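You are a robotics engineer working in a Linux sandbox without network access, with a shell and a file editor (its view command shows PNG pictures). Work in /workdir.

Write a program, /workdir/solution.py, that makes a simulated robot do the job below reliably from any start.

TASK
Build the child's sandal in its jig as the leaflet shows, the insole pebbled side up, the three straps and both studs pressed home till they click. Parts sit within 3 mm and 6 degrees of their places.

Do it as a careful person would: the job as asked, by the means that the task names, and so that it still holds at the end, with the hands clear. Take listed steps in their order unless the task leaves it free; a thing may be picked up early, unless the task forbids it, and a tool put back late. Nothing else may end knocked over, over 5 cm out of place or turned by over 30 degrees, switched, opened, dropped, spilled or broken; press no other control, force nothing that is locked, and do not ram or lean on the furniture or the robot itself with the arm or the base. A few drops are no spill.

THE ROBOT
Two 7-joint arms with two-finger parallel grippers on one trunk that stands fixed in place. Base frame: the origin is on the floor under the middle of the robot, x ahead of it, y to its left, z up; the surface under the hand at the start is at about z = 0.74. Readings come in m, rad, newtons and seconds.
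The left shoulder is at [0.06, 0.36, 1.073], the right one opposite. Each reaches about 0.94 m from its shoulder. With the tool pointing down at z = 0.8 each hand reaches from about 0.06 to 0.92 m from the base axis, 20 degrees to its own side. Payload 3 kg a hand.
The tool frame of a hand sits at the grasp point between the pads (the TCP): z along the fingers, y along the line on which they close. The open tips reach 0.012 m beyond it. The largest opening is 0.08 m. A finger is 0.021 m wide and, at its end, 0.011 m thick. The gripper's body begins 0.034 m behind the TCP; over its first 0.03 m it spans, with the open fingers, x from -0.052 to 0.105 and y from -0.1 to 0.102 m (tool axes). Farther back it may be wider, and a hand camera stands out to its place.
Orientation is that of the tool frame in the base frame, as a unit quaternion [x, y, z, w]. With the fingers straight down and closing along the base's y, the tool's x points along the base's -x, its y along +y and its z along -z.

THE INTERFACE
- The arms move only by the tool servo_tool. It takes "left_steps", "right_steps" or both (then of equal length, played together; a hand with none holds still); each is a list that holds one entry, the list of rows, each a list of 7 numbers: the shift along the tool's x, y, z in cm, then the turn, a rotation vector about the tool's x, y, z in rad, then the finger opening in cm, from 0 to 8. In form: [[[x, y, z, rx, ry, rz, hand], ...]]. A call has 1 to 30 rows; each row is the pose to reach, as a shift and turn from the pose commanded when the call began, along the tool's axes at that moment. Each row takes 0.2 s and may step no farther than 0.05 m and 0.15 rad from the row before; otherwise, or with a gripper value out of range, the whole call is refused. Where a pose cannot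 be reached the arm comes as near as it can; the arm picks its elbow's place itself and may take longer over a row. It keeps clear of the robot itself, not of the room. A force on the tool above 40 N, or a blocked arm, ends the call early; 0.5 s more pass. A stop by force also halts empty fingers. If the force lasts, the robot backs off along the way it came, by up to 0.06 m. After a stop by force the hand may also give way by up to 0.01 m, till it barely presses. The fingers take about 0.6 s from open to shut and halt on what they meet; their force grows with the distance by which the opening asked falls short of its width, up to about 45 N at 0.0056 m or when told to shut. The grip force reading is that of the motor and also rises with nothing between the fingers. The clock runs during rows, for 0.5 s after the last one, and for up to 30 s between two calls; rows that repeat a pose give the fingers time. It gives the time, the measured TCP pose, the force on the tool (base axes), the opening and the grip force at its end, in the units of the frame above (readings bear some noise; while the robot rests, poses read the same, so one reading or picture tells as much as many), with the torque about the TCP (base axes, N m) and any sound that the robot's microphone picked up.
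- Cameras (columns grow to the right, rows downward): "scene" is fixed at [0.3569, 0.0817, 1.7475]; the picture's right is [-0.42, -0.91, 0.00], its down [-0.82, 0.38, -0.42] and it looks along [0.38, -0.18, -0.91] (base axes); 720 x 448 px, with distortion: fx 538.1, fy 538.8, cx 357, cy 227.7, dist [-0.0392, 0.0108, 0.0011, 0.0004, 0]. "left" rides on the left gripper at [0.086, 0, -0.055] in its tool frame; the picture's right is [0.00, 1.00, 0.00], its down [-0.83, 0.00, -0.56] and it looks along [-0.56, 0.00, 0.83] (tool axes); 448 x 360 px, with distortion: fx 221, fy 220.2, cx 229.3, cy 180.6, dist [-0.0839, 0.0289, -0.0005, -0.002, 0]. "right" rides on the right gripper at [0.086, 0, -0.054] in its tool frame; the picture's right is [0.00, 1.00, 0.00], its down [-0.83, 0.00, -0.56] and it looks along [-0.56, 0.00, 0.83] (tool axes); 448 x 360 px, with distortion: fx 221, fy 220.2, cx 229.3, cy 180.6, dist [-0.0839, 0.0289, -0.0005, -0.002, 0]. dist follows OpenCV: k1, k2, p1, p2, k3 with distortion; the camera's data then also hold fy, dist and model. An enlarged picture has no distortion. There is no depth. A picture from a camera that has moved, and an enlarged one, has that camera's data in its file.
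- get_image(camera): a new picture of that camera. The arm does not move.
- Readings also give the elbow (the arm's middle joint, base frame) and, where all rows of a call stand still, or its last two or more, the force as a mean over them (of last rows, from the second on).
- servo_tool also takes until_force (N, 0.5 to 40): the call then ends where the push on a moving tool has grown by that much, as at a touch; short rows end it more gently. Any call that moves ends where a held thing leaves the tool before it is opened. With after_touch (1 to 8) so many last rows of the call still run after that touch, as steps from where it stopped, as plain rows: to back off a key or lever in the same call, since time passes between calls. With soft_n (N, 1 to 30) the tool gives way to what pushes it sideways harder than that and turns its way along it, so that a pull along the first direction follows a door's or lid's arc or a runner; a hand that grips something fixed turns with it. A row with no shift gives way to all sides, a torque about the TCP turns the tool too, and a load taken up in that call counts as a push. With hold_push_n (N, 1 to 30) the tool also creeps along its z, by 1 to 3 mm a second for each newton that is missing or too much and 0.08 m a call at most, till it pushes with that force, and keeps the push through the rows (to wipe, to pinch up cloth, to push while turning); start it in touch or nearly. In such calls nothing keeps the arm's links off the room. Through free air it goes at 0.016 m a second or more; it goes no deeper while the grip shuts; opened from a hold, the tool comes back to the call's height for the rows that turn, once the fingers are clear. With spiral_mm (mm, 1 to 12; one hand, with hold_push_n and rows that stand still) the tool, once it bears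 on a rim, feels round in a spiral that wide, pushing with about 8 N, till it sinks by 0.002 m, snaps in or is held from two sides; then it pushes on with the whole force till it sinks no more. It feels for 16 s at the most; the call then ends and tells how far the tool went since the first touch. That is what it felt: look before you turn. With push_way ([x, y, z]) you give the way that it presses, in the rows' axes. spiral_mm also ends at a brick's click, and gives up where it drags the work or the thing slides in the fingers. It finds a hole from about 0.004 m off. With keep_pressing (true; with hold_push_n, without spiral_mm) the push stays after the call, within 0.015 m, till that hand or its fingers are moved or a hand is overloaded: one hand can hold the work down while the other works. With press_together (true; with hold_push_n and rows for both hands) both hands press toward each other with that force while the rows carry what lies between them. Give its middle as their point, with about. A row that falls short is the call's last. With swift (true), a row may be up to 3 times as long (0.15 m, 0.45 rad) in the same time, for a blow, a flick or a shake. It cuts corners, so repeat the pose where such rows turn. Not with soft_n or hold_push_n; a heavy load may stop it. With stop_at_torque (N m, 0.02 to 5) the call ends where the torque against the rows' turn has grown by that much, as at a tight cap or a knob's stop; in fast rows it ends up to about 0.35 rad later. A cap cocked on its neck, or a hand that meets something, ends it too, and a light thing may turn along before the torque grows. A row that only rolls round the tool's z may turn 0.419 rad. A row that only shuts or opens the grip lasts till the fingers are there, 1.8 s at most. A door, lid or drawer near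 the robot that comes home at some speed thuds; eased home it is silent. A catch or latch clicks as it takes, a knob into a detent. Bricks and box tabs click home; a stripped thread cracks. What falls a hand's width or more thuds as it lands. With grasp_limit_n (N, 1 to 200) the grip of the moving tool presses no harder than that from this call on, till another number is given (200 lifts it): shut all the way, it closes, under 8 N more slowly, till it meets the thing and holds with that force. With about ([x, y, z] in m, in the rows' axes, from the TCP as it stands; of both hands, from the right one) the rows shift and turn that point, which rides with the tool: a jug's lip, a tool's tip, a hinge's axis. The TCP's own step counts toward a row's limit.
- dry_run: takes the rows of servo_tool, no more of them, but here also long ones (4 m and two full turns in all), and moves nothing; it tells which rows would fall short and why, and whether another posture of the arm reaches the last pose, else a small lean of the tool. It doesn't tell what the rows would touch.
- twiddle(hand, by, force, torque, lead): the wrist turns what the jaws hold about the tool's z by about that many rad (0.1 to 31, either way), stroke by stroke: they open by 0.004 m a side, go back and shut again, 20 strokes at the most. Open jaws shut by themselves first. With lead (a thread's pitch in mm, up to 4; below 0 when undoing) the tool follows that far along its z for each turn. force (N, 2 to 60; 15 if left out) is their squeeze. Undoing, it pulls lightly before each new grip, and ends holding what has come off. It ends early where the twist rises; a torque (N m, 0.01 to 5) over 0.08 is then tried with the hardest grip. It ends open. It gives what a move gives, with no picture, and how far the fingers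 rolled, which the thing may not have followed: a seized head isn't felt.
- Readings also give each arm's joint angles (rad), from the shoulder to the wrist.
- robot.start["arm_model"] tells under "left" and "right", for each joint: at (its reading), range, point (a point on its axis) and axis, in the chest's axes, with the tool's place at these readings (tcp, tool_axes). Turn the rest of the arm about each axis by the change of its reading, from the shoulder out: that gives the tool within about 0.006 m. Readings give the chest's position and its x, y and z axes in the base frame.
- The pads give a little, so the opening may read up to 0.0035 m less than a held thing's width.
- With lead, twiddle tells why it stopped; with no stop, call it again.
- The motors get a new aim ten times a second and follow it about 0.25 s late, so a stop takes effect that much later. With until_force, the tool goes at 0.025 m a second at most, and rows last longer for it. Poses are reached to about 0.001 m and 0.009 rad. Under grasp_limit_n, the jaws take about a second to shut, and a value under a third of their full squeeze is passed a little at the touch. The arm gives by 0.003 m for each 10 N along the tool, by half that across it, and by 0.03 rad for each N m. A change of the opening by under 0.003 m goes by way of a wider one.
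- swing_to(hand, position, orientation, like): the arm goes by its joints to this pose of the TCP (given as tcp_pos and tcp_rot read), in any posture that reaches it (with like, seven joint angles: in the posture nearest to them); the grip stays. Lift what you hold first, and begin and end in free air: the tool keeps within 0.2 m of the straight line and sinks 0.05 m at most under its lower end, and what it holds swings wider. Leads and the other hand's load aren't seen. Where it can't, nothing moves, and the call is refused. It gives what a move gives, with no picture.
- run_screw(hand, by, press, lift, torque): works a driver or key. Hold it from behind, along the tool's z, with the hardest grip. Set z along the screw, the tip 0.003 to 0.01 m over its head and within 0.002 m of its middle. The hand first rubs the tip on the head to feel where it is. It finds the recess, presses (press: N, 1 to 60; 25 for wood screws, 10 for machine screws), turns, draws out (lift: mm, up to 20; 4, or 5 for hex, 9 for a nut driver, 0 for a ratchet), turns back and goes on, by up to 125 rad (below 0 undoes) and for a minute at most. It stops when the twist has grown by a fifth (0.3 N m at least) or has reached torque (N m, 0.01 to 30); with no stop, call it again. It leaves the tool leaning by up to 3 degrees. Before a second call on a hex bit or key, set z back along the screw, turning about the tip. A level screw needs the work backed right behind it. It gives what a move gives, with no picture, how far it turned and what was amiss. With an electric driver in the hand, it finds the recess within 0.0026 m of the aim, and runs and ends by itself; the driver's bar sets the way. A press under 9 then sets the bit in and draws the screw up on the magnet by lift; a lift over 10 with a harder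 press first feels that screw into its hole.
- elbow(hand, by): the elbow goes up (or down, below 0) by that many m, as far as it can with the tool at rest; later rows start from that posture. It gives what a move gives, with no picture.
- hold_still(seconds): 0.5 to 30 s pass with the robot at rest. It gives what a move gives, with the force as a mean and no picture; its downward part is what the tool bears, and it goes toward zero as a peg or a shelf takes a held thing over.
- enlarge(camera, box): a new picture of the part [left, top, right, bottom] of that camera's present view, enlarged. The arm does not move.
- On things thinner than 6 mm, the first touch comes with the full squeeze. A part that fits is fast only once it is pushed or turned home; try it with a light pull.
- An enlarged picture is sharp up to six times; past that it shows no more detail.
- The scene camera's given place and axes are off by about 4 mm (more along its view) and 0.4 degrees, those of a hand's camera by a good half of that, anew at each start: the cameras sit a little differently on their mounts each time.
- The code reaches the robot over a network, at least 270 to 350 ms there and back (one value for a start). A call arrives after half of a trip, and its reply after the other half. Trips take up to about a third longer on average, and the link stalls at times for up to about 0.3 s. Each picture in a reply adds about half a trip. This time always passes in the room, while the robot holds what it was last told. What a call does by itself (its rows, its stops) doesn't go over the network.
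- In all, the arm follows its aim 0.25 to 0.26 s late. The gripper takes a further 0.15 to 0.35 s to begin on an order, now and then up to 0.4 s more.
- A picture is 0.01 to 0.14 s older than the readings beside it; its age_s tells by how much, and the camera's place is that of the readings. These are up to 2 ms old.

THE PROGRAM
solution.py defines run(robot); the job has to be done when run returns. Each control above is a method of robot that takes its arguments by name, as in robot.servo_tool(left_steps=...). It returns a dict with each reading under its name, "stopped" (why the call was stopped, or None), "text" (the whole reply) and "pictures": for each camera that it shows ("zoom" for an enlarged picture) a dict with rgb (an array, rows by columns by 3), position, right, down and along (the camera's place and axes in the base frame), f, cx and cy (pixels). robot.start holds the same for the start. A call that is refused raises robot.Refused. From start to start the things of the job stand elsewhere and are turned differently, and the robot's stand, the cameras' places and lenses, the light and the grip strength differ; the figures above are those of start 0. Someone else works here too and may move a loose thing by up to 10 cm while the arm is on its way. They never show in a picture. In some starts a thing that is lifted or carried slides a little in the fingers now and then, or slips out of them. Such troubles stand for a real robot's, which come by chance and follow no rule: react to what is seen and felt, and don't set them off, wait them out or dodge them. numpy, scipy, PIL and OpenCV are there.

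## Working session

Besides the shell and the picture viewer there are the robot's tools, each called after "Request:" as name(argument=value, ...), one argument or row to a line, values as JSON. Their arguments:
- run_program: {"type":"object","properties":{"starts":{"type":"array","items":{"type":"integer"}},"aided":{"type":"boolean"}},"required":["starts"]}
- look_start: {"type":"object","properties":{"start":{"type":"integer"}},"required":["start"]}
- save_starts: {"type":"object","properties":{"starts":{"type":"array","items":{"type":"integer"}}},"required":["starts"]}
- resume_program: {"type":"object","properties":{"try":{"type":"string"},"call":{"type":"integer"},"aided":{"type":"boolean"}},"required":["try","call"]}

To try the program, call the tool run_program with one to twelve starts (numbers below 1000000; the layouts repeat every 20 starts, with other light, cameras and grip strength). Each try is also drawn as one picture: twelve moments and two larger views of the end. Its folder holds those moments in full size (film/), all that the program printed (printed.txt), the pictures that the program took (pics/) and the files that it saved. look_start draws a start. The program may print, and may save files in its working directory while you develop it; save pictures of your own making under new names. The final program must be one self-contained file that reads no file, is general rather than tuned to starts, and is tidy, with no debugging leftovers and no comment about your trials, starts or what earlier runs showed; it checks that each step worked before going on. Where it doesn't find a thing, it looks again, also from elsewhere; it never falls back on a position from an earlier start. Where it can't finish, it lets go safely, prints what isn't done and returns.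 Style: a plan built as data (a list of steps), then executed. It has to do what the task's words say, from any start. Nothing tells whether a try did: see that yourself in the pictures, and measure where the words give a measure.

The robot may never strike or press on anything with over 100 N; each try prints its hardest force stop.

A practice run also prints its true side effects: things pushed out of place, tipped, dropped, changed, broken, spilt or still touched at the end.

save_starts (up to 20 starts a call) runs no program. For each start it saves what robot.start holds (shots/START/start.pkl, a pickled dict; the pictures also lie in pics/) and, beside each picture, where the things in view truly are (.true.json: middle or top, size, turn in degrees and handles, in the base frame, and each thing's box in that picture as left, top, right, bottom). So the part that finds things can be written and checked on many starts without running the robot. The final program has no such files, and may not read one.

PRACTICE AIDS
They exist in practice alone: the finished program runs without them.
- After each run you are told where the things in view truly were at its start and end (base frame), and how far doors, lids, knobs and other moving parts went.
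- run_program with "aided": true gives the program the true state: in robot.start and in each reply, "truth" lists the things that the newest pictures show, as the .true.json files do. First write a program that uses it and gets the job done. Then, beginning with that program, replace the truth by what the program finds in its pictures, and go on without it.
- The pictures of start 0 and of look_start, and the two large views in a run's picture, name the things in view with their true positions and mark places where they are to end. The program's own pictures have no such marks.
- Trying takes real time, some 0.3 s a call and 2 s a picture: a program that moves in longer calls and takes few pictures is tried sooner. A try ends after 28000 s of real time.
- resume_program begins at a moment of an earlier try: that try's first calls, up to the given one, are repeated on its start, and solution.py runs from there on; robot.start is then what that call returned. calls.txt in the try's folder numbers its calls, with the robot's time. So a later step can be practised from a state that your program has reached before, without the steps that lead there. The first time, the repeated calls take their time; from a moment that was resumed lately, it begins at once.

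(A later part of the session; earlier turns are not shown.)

View /workdir/runs/029_start53/film.png

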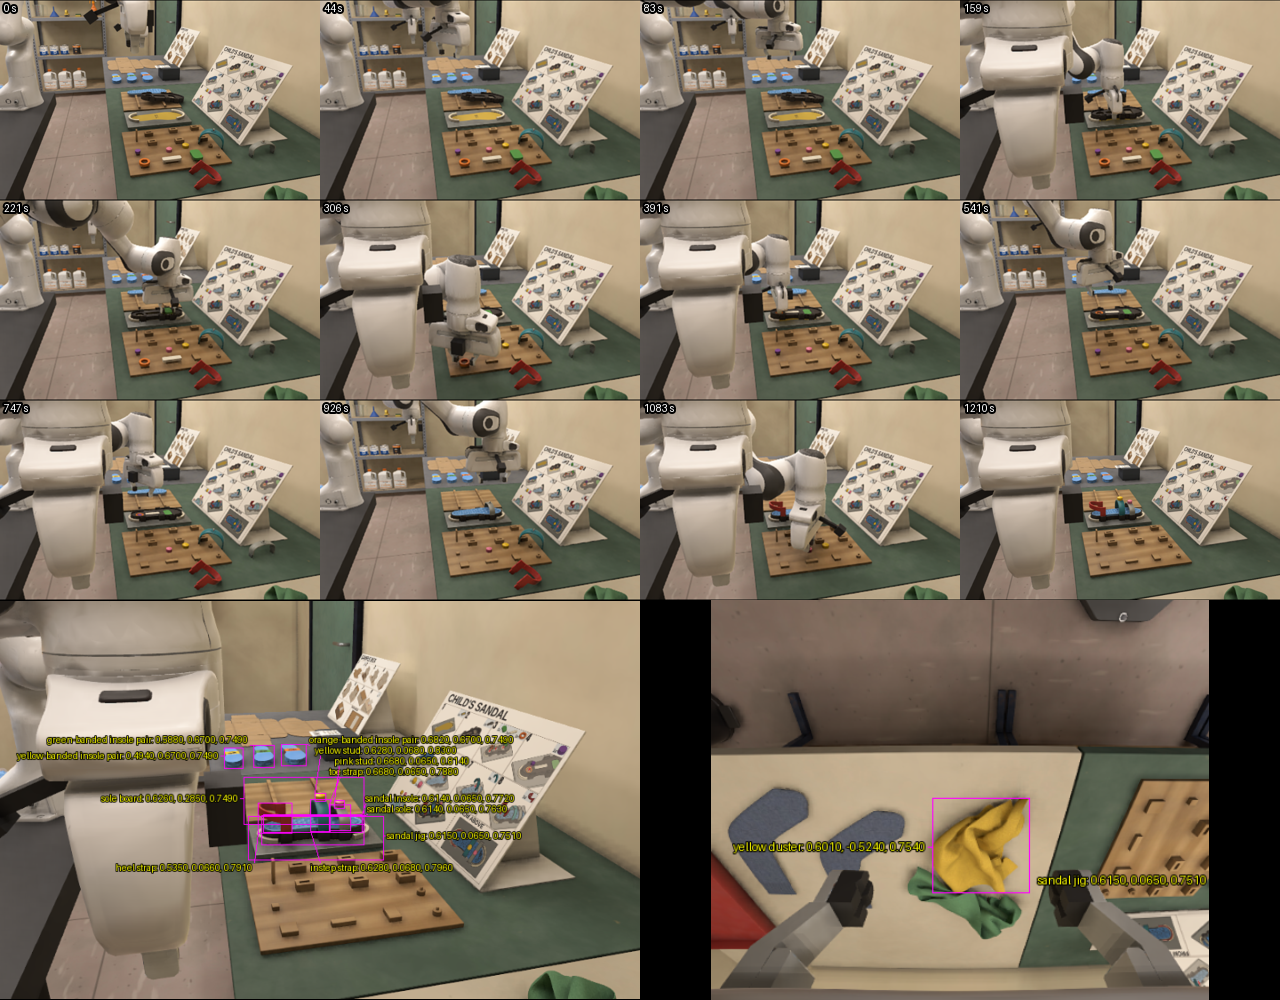

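```bash
cd /workdir; ls; cmp solution.py dev/final_029.py && echo same; wc -l solution.py src/*.py; ls runs | tail -15
```

```text
dev
dev.txt
mk.sh
mont.py
pics
runs
sheet.py
shots
solution.py
src
start0
tab.py
same
  2131 solution.py
    83 src/10_geometry.py
   271 src/20_shapes.py
   401 src/30_vision.py
   173 src/40_arms.py
   392 src/50_planning.py
   266 src/60_bench.py
   511 src/70_building.py
    39 src/80_plan.py
  4267 total
028_start48
028_start49
028_start50
028_start51
028_start60
029_start52
029_start53
029_start54
029_start55
029_start56
029_start57
029_start58
029_start59
029_start61
029_start71
```

```bash
cd /workdir; cat src/70_building.py src/80_plan.py
```

```text
# ---------------------------------------------------------------- building

@dataclass
class Seat:
    """How a part goes in. It meets the mouth `entry` above its place and is guided over the next
    `lead_in`. It may be let go `proud` above its place, or is pushed till it `clicks`."""
    entry: float
    lead_in: float = 0.0
    proud: float = 1.0
    clicks: bool = False


@dataclass
class Looking:
    """A step that only looks, by that method of the Bench."""
    method: Callable


@dataclass
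class Fitting:
    """A step that sets a part on a base; `place` is its pose there."""
    part: str
    base: str
    place: np.ndarray
    seat: Seat


@dataclass
class Check:
    """A step that makes sure that some parts are still in their places."""
    parts: tuple


@dataclass
class Load:
    """A part in the fingers: its pose in the tool frame, the grasp, and where it was taken from."""
    name: str
    held: np.ndarray
    grasp: Grasp
    source: np.ndarray

    @property
    def kind(self):
        return KINDS[self.name]


SQUEEZE, BLOCKED, SEATING, CLICKING = 40, 4.5, 9.0, 30.0
GIVE_ALONG, GIVE_ACROSS = 0.3, 0.15
ROUNDS, ATTEMPTS = 3, 7
UNTURNED, TURNED = (3, 3, 3, 0.005, 0.005, 0.005), (3, 3, 3, 3, 3, 3)
OTHER_RESTS = {"heel strap": turn(Y, -45), "shank": turn(X, 90),
               **dict.fromkeys(("ring", "core", "pink stud", "yellow stud"), turn(Y, 90))}
PRESS_POINTS = {
    "sole": [(-70, 0, BED), (70, -3, BED)],
    "cushion": [(0, 0, INSERT)], "shank": [(-14, 0, INSERT), (14, 0, INSERT)],
    "ring": [(0, 0, INSERT)], "core": [(0, 0, INSERT)],
    "insole": [(-60, 0, 7.2), (0, 3, 7.2), (60, -2, 7.2)],
    "toe strap": [(0, 0, POST_FOOT["toe strap"] + 7)],
    "instep strap": [(0, 0, POST_FOOT["instep strap"] + 7)],
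    "heel strap": [(0, 31, 36.4), (0, -31, 36.4)],
    "pink stud": [(0, 0, 13)], "yellow stud": [(0, 0, 13)],
}


def giving_way(hand):
    """A level shift that takes most of the sideways force off a hand."""
    return 0.6 * GIVE_ACROSS * hand.force * (1, 1, 0)


class Builder:
    """Carries out steps, checking each."""

    def __init__(self, robot):
        self.bench = Bench(robot)
        self.begun, self.done, self.clicks = {}, set(), dict.fromkeys(PARTS, 0)

    def goal(self, step):
        return self.bench.places[step.base] @ step.place

    def clicked(self, name):
        """Whether a part has clicked in and not popped out again, going by what was heard while
        it was worked on."""
        for hand in self.bench.hands:
            self.clicks[name], hand.clicks = max(0, self.clicks[name] + hand.clicks), 0
        return self.clicks[name] > 0

    # ------------------------------------------------------------ taking and letting go

    def pick(self, name, carry):
        bench, hand, kind = self.bench, carry.hand, KINDS[name]
        at, width = bench.places[name], carry.grasp.width
        target = at @ carry.grasp.tool
        across = (target @ turn(X, -carry.grasp.skew))[:3, 1]
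        upward = unit(Z - across[2] * across)
        bench.travel(hand, target)
        hand.set_fingers(width + 2 * carry.gap)
        view = hand.look(bench.centre(name), kind.mesh.radius + 14)
        fit = refine(kind, at, [view], bench.shapes(name), SLIDING)
        distance, turned = mismatch(kind, fit.pose, at)
        if fit.grades[0] is not None and (fit.grade < LIKELY or distance > 1.8 or turned > 4):
            raise Trouble(f"the {name} has moved")
        bench.snags += [target, target @ turn(Z, 180)]
        near = way_out(kind, at, target, width + 2 * carry.gap, upward) @ target
        above = pose(upward * (hand.aim - near)[2, 3] / upward[2]) @ near
        if np.linalg.norm((above - hand.aim)[:3, 3]) > 2:
            hand.move(above)
        if hand.feel(near, 8, step=5) or hand.feel(target, 5, step=1.5):
            if np.linalg.norm((hand.tool - target)[:3, 3]) > 2.5:
                raise Trouble(f"the fingers met something by the {name}")
            hand.move(shift(z=0.4) @ hand.aim)
        hand.set_fingers(0, grasp_limit_n=SQUEEZE)
        if not carry.grasp.holds(hand.opening):
            hand.set_fingers(width + 2 * carry.gap)
            raise Trouble(f"the fingers did not close on the {name}")
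        del bench.snags[-2:]
        hand.load = Load(name, inv(hand.tool) @ bench.places.pop(name), carry.grasp, at)
        hand.move(shift(z=15) @ hand.aim, step=4)

    def check_load(self, hand):
        """Measures how the part sits in the fingers. One camera tells little about depth, so of
        the poses along its line of sight this takes the one nearest to a slide straight down."""
        load, kind = hand.load, hand.load.kind
        if not load.grasp.holds(hand.opening):
            raise Trouble(f"the {load.name} slipped out of the fingers")
        view = hand.look(apply(hand.tool @ load.held, kind.mesh.centre), kind.mesh.radius + 14)
        at = view.tool @ load.held
        fit = best_of(*(refine(kind, shift(z=-slide) @ at, [view], (), UNTURNED, FINE)
                        for slide in (0, 3.5, 7)))
        reaches = COARSE[1:] if fit.grade < SURE else FINE
        turned = refine(kind, fit.pose, [view], (), TURNED, reaches)
        self.note("hold", fit.grade, turned.grade, mismatch(kind, turned.pose, at)[1])
        fit = turned if turned.grade > fit.grade + 0.05 else fit
        if fit.grade < LIKELY:
            raise Trouble(f"the {load.name} is not as it should be in the fingers")
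        grip = apply(load.grasp.tool, 8 * Z)
        moved, ray = apply(fit.pose, grip) - apply(at, grip), unit(apply(at, grip) - view.eye)
        weights = ray * (2, 2, 0.15)
        depth = -(weights @ moved) / (weights @ ray + (kind.mesh.radius / 70) ** 2)
        load.held = inv(view.tool) @ pose(depth * ray) @ fit.pose
        load.held[1, 3] -= apply(load.held, grip)[1]

    def view_load(self, hand):
        """Measures the load with both cameras, while the hands are near each other."""
        load, kind, at = hand.load, hand.load.kind, hand.tool @ hand.load.held
        centre = apply(at, kind.mesh.centre)
        views = [each.look(centre, kind.mesh.radius + 14) for each in self.bench.hands]
        fingers = [(view.fingers, view.tool) for view in views]
        fit = refine(kind, at, views, fingers, (5, 5, 5, 8, 8, 8))
        self.note("both", fit.grades, mismatch(kind, fit.pose, at))
        if fit.grade < LIKELY:
            raise Trouble(f"the {load.name} is not as it should be in the fingers")
        load.held = inv(hand.tool) @ fit.pose
        return fit.pose

    def hand_over(self, carry):
        """Passes the load to the other hand. Gives that hand's carry."""
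        bench, giver, taker, grasp = self.bench, carry.hand, carry.onward.hand, carry.onward.grasp
        load = giver.load
        bench.travel(giver, carry.goal @ inv(load.held))
        bench.active = [giver, taker]
        bench.glide(taker, giver.tool @ load.held @ grasp.tool @ STANDOFF)
        taker.set_fingers(grasp.width + 3 * PICK_GAP)
        at = self.view_load(giver)
        taker.move(at @ grasp.tool @ shift(z=-30))
        taken = not taker.feel(at @ grasp.tool, 4, step=2)
        if taken:
            taker.set_fingers(0, grasp_limit_n=SQUEEZE)
            taken = grasp.holds(taker.opening)
        if taken:
            rests = np.array(self.resting_poses(load.name) + [load.source])
            access = Access([taker], bench.relief(), [grasp], rests, PICK_GAP, DROP)
            rest = rests[access.cost.argmin()]
            giver.load, taker.load = None, Load(load.name, inv(taker.tool) @ at, grasp, rest)
        free = giver if taken else taker
        free.set_fingers(free.opening + 3 * PICK_GAP)
        free.move(free.aim @ shift(z=-30), step=5)
        free.move(free.aim @ shift(z=30) @ STANDOFF)
        if not taken:
            raise Trouble(f"the {taker.side} hand did not get hold of the {load.name}")
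        self.view_load(taker)
        return carry.onward

    def aim_load(self, hand, goal, proud):
        """The tool's pose that puts the load at its goal, and how far above that it must let go."""
        load = hand.load
        access = Access([hand], self.bench.relief(), [Grasp(inv(load.held), load.grasp.width)],
                        goal @ load.kind.twins(), -1.5, proud + 3)
        cost = access.cost.ravel()
        if access.clear[0, 0] and np.linalg.norm(rotvec(access.tools[0, 0] @ inv(hand.aim))) < 0.2:
            cost[0] = -10 if access.lift[0, 0] < proud + 1.5 else 10
        if not np.isfinite(cost.min()):
            raise Trouble(f"the {load.name} has slid too far in the fingers")
        return access.tools[cost.argmin(), 0], access.lift[cost.argmin(), 0]

    def bring(self, hand, goal, seat):
        """Carries the load to just above the mouth of its place. Gives what aim_load gives."""
        self.bench.travel(hand, goal @ inv(hand.load.held))
        self.check_load(hand)
        tool, lift = self.aim_load(hand, goal, seat.proud)
        correction = np.linalg.norm(rotvec(tool @ inv(hand.aim)))
        if correction > 0.25:
            self.bench.travel(hand, tool)
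        elif correction > 0.06:
            hand.move(shift(z=(hand.aim - tool)[2, 3]) @ tool)
        if hand.feel(shift(z=max(seat.entry, lift) + 7) @ tool, 8, step=5):
            self.bench.snags.append(tool)
            raise Trouble(f"the {hand.load.name} met something on its way down")
        self.check_load(hand)
        return self.aim_load(hand, tool @ hand.load.held, seat.proud)

    def release(self, hand, at, rise=0.5):
        """Takes the push off the load, opens just wide enough and rises."""
        give = hand.force * (GIVE_ACROSS, GIVE_ACROSS, GIVE_ALONG) * (hand.force[2] > 2)
        hand.move(pose(give + rise * Z) @ hand.aim, step=2)
        load, hand.load = hand.load, None
        self.bench.places[load.name] = at
        hand.set_fingers(hand.opening + 5.2)
        clear = way_out(load.kind, hand.aim @ load.held, hand.aim, load.grasp.width + 2) @ hand.aim
        hand.move(clear, shift(z=8) @ clear, step=4)

    def set_down(self, hand, tool):
        """Lowers the load till it stands on something, and leaves it there."""
        if not hand.feel(shift(z=4) @ tool, 6, step=3):
            hand.feel(shift(z=-1) @ tool, 3.5)
        self.release(hand, hand.tool @ hand.load.held, 1.0)

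    def put_aside(self, carry):
        hand, tool = carry.hand, carry.goal @ carry.grasp.tool
        if carry.grasp.slack:
            self.bench.travel(hand, tool)
        else:
            tool, lift = self.bring(hand, carry.goal, Seat(0, proud=DROP))
            tool = shift(z=lift) @ tool
        self.set_down(hand, tool)

    def make_safe(self):
        """Puts back what a hand still holds, or notes where a part was lost."""
        bench = self.bench
        for hand in bench.hands:
            for _ in range(3):
                load = hand.load
                if load and hand.opening < max(load.grasp.width - 8, 0.8):
                    height = hand.tool[2, 3] - (load.source @ load.grasp.tool)[2, 3]
                    bench.places[load.name] = shift(z=-height) @ hand.tool @ load.held
                    hand.load = None
                elif load:
                    try:
                        bench.travel(hand, load.source @ load.grasp.tool)
                        self.set_down(hand, load.source @ load.grasp.tool)
                    except Trouble as trouble:
                        print(f"While putting the {load.name} back, {trouble}.")

    def recover(self, step):
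        """After a trouble: empties the hands and measures the other loose parts again."""
        self.make_safe()
        self.bench.look_for([name for name in PARTS if name not in (step.part, *self.done)])

    def withdraw(self):
        """Leaves the hands empty and clear of the work."""
        self.make_safe()
        for hand in self.bench.active:
            for _ in range(ROUNDS):
                try:
                    self.bench.glide(hand, hand.park)
                    break
                except Trouble as trouble:
                    print(f"While withdrawing, {trouble}.")

    def follow_jig(self):
        """Tells whether the jig has shifted, and if so moves all that is built along with it."""
        places, name = self.bench.places, "sole" if "sole" in self.done else "jig"
        before = places[name]
        self.bench.measure(name)
        at, places[name] = places[name], before
        twist = np.r_[(at - before)[:2, 3], 0, rotvec(at @ inv(before)) * Z]
        if np.linalg.norm(twist * (1, 1, 0, 0, 0, 70)) < 1.3:
            return False
        for part in ("jig", *self.done):
            places[part] = nudge(places[part], twist, before[:3, 3])
        return True

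    # ------------------------------------------------------------ setting parts in

    def way_in(self, hand, seat):
        """The direction in which a blocked part has to move: with the push of a lead-in, or else
        away from the side on which it bears."""
        force, torque, load = hand.force, hand.torque, hand.load
        if seat.lead_in:
            return unit(force * (1, 1, 0))
        at = hand.tool @ load.held
        lever = apply(at, load.kind.mesh.centre) - hand.tool[:3, 3]
        bearing = np.cross(Z, torque - np.cross(lever, force))
        sides = bearing @ at[:3, :3] / np.ptp(load.kind.mesh.points, axis=0)
        return -unit(at[:3, :2] @ sides[:2] * (1, 1, 0))

    def find_mouth(self, hand, tool, seat, lift):
        """Feels for the way in, till the part is past the lead-in. Tells whether it got there."""
        aside, height = np.zeros(3), max(seat.entry, lift) + 1.5
        inside = max(seat.entry - seat.lead_in - 1.6, lift + 1.4)
        for _ in range(28):
            hand.move(pose(aside + height * Z) @ tool, step=1.5)
            reached = (hand.tool - tool)[2, 3]
            self.note("mouth", height, reached, aside[:2], (hand.tool - tool)[:2, 3], hand.force, hand.torque)
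            if reached < inside:
                return True
            if hand.force[2] > BLOCKED * (2 if seat.lead_in else 1):
                aside, height = 0.8 * aside + 0.65 * self.way_in(hand, seat), reached + 0.7
            else:
                aside, height = aside + giving_way(hand), max(height - 2.2, lift)
        return False

    def push(self, hand, name, seat, depth):
        """Presses down by that depth and a little more, giving way to the sides. Stops at a firm
        push; for a part that has yet to click, at a hard one."""
        bottom = hand.tool[2, 3] - depth - (2 if seat.clicks else 0.6)
        for _ in range(14):
            limit = CLICKING if seat.clicks and not self.clicked(name) else SEATING
            if hand.tool[2, 3] < bottom or hand.force[2] > limit:
                break
            down = 0.5 + min(2, hand.tool[2, 3] - bottom, GIVE_ALONG * (limit - hand.force[2]))
            hand.move(pose(giving_way(hand) - down * Z) @ hand.aim, step=0.8)
            self.note("push", hand.tool[2, 3] - bottom, hand.force, hand.torque, self.clicks[name])

    def insert(self, step, carry):
        hand, seat = carry.hand, step.seat
        tool, lift = self.bring(hand, carry.goal, seat)
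        inside = self.find_mouth(hand, tool, seat, lift)
        if seat.clicks and not inside:
            raise Trouble(f"the {step.part} found no way in")
        if inside and lift > 1 and not seat.clicks:
            hand.feel(shift(z=lift - 0.8) @ tool, 3)
        elif inside:
            self.push(hand, step.part, seat, (hand.tool - tool)[2, 3] - lift)
        self.release(hand, tool @ hand.load.held, 1.0 if lift > 1 else 0.5)

    def press(self, step):
        """Coaxes a part that is nearly in place: shut fingers draw it over and press it down."""
        bench, name, kind = self.bench, step.part, KINDS[step.part]
        at, goal = bench.places[name], self.goal(step)
        if kind.flips and at[2, 2] < 0:
            at = at @ kind.twins()[-1]
        points = np.array(PRESS_POINTS[name])
        point = points[np.argmax(apply(at, points)[:, 2] - apply(goal, points)[:, 2])]
        taps = pinches((0, 0, 0), [turn(Z, azimuth) for azimuth in range(0, 360, 45)], 0, {0: 0})
        access = Access(bench.hands, bench.relief(name), taps, pose(apply(at, point))[None], 0, 1.5)
        if not np.isfinite(access.best.min()):
            raise Trouble(f"no finger can get at the {name}")
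        number, tap = np.unravel_index(access.best.argmin(), access.best.shape)
        hand, tool = bench.hands[number], access.tools[0, tap]
        bench.travel(hand, tool)
        hand.set_fingers(0)
        if hand.feel(shift(z=10) @ tool, 6, step=5):
            raise Trouble(f"the fingers met something above the {name}")
        hand.feel(shift(z=-3) @ tool, 3.5)
        astray = apply(goal, kind.mesh.centre) - apply(at, kind.mesh.centre)
        if not step.seat.clicks:
            over = pose(astray * (1.2, 1.2, 0) - 1.5 * Z)
            hand.move(shift(z=-1) @ hand.aim, over @ hand.aim, step=0.8)
        self.push(hand, name, step.seat, 3 + abs(astray[2]))
        hand.move(shift(z=25) @ hand.aim, step=4)

    # ------------------------------------------------------------ steps

    def free_spots(self, name):
        """Free, flat patches of the bench, some for each hand and one for both, where a part can be
        left for a while. The long parts have room only where they lay at first."""
        bench, kind = self.bench, KINDS[name]
        if name in LONG_PARTS:
            return [bench.first_seen[name]]
        relief, room = bench.relief(name), int(kind.mesh.radius) + 18
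        highest = relief.grown(room)
        lowest = cv2.erode(relief.maps[0], np.ones((2 * room - 24,) * 2, np.uint8))
        jig, spots = bench.places["jig"], []
        grid = np.meshgrid(np.arange(room - BENCH_FRONT, 121, 10), np.arange(-440, 441, 10), [0])
        grid = apply(jig, np.stack(grid, -1).reshape(-1, 3))
        cells = tuple((grid[:, :2] - Relief.CORNER).astype(int).T)
        grid[:, 2] = highest[cells]
        free = (highest[cells] - lowest[cells] < 1.5) & (grid[:, 2] < TABLE + BOARD + 2)
        crowding = relief.grown(room + 45)[cells] - grid[:, 2]
        for y, spread, count in ((0, 0.5, 1), (200, 2, 2), (-200, 2, 2)):
            effort = np.hypot(grid[:, 0] - 540, (grid[:, 1] - y) / spread) + 2 * crowding
            for _ in range(count):
                choice = np.where(free & (grid[:, 1] * y >= 0), effort, np.inf)
                if np.isfinite(choice.min()):
                    spots.append(grid[choice.argmin()])
                    free &= np.linalg.norm(grid - spots[-1], axis=1) > 110
        return spots

    def resting_poses(self, name):
        kind, relief, spots = KINDS[name], self.bench.relief(name), self.free_spots(name)
        swing = 360 // kind.turns if kind.turns and name not in LONG_PARTS else 45
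        others = rest_at(kind, relief, spots, OTHER_RESTS[name]) if name in OTHER_RESTS else []
        return rest_at(kind, relief, spots, np.eye(4), swing) + others

    def plan(self, step):
        """The part to move next and its carry. If no hand can take the step's part to its place,
        that is a loose part that is in the way, or the part itself, out into the open."""
        bench, name = self.bench, step.part
        middle = np.array([max(540, bench.centre("jig")[0] - 70), 0, TABLE])

        def carry_without(*others):
            return plan_carry(bench.hands, bench.relief(name, *others), name, bench.places[name],
                              self.goal(step), step.seat.proud, lambda: self.resting_poses(name),
                              middle)

        carry = carry_without()
        if carry:
            return name, carry
        ends = np.array([bench.centre(name), self.goal(step)[:3, 3]])
        gaps = {other: np.linalg.norm(bench.centre(other) - ends, axis=1).min()
                for other in PARTS if other in bench.places and other not in (name, *self.done)}
        near = [other for other in sorted(gaps, key=gaps.get)[:3] if gaps[other] < 200]
        for part in [*filter(carry_without, near), name, *near]:
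            if part != name:
                bench.examine(part)
            spots = [spot for spot in self.free_spots(part)
                     if part == name or np.linalg.norm(spot - ends, axis=1).min() > 130]
            carry = plan_removal(bench.hands, bench.relief(part), part, bench.places[part], spots)
            if carry:
                return part, carry
        raise Trouble(f"no hand can take the {name} to its place")

    def offset(self, step):
        """Measures a part and its base. Gives how far the part is from its place. As it cannot
        sink into its base, a little of that is put down to the measurement."""
        bench, kind = self.bench, KINDS[step.part]
        bench.examine(step.part)
        if mismatch(kind, bench.places[step.part], self.goal(step))[0] < 12 and step.base != "jig":
            fit = refine(KINDS[step.base], bench.places[step.base], bench.latest_views,
                         bench.shapes(step.base), (1, 1, 0.01, 0.005, 0.005, 0.1), FINE[1:])
            if fit.grade > LIKELY:
                bench.places[step.base] = fit.pose
        at, goal = bench.places[step.part], self.goal(step)
        sunk = np.clip((apply(goal, kind.mesh.centre) - apply(at, kind.mesh.centre))[2], 0, 3)
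        return mismatch(kind, shift(z=sunk) @ at, goal)

    def settle(self, step):
        """Notes a part as done: level and at its height, but where it was measured to the sides."""
        at, goal, kind = self.bench.places[step.part], self.goal(step), KINDS[step.part]
        twins = goal @ kind.twins()
        twin = twins[np.linalg.norm(rotvec(at @ inv(twins)), axis=1).argmin()]
        centre = apply(goal, kind.mesh.centre)
        aside = (apply(at, kind.mesh.centre) - centre) * (1, 1, 0)
        spin = rotvec(at @ inv(twin)) * Z * bool(kind.turns)
        self.bench.places[step.part] = nudge(goal, np.r_[aside, spin], centre)
        self.done.add(step.part)

    def fit(self, step, covered=False):
        """Works on a part till it is measured in its place. One that has clicked or is covered by
        others is only pressed, as lifting it would lift the sandal."""
        self.begun[step.part], presses = step, 0
        self.done.discard(step.part)
        for attempt in range(ATTEMPTS):
            try:
                distance, turned = self.offset(step)
                clicked = self.clicked(step.part)
                fast = clicked or not step.seat.clicks or presses > 1
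                if distance < min(2 + presses / 5, 2.5) and turned < 4 and fast:
                    self.settle(step)
                    return
                if attempt and self.follow_jig():
                    continue
                nearly_in = distance < step.seat.entry + 1.5 and turned < 30
                if nearly_in and (presses < 2 or covered or clicked):
                    presses += 1
                    self.press(step)
                    continue
                name, carry = self.plan(step)
                self.pick(name, carry)
                presses = self.clicks[step.part] = 0
                if carry.onward:
                    carry = self.hand_over(carry)
                if carry.final:
                    self.insert(step, carry)
                else:
                    self.put_aside(carry)
            except Trouble as trouble:
                print(f"{step.part}: {trouble}; looking again.")
                self.recover(step)
        raise Trouble(f"the {step.part} would not go in")

    def look(self, step):
        step.method(self.bench)

    def check(self, step):
        bench = self.bench
        self.follow_jig()
        views = bench.look_twice(bench.centre("sole") + 10 * Z, 115, distance=230)
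        for name in step.parts:
            if name in self.done:
                kind, at, others = KINDS[name], bench.places[name], bench.shapes(name)
                fit = fit_at_rest(kind, at, views, others, FINE)
                self.note("check", name, fit.grades, mismatch(kind, fit.pose, at))
                distance, turned = mismatch(kind, fit.pose, self.goal(self.begun[name]))
                if fit.grade >= LIKELY and distance <= 2.2 and turned <= 5:
                    continue
            self.fit(self.begun[name], covered=name in LONG_PARTS)

    def carry_out(self, step):
        """Does one step of the plan, and starts it over a few times if it fails."""
        actions = {Looking: self.look, Fitting: self.fit, Check: self.check}
        for rounds_left in reversed(range(ROUNDS)):
            try:
                return actions[type(step)](step)
            except (Trouble, ValueError) as trouble:
                if not rounds_left:
                    raise Trouble(trouble) from trouble
                print(f"Starting the step over, because {trouble}.")
                self.make_safe()


# ---------------------------------------------------------------- the job

POCKET = Seat(entry=BED - POCKET_FLOOR, proud=15)
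SOCKET = Seat(entry=TAB, lead_in=3.5, clicks=True)
POST = Seat(entry=7, lead_in=2, clicks=True)

PLAN = [
    Looking(Bench.find_jig),
    Looking(Bench.survey),
    Fitting("sole", "jig", shift(), Seat(entry=10, lead_in=4)),
    Fitting("cushion", "sole", shift(*POCKETS["cushion"], POCKET_FLOOR), POCKET),
    Fitting("shank", "sole", shift(*POCKETS["shank"], POCKET_FLOOR), POCKET),
    Fitting("ring", "sole", shift(*POCKETS["ring"], POCKET_FLOOR), POCKET),
    Fitting("core", "ring", shift(), POCKET),
    Check(("cushion", "shank", "ring", "core")),
    Fitting("insole", "sole", shift(z=BED), Seat(entry=RIM - BED, proud=3)),
    Fitting("toe strap", "sole", shift(*SOCKETS["toe strap"], RIM), SOCKET),
    Fitting("instep strap", "sole", shift(*SOCKETS["instep strap"], RIM), SOCKET),
    Fitting("heel strap", "sole", shift(*SOCKETS["heel strap"], RIM), SOCKET),
    Fitting("pink stud", "toe strap", shift(z=POST_FOOT["toe strap"]), POST),
    Fitting("yellow stud", "instep strap", shift(z=POST_FOOT["instep strap"]), POST),
    Check(("sole", "insole", "toe strap", "instep strap", "heel strap",
           "pink stud", "yellow stud")),
]


def run(robot):
    builder = Builder(robot)
    try:
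        for step in PLAN:
            builder.carry_out(step)
        print("The sandal is built.")
    except Trouble as trouble:
        missing = [step.part for step in PLAN
                   if isinstance(step, Fitting) and step.part not in builder.done]
        print(f"Stopped, because {trouble}. Not done: {', '.join(missing) or 'the last check'}.")
    builder.withdraw()
```

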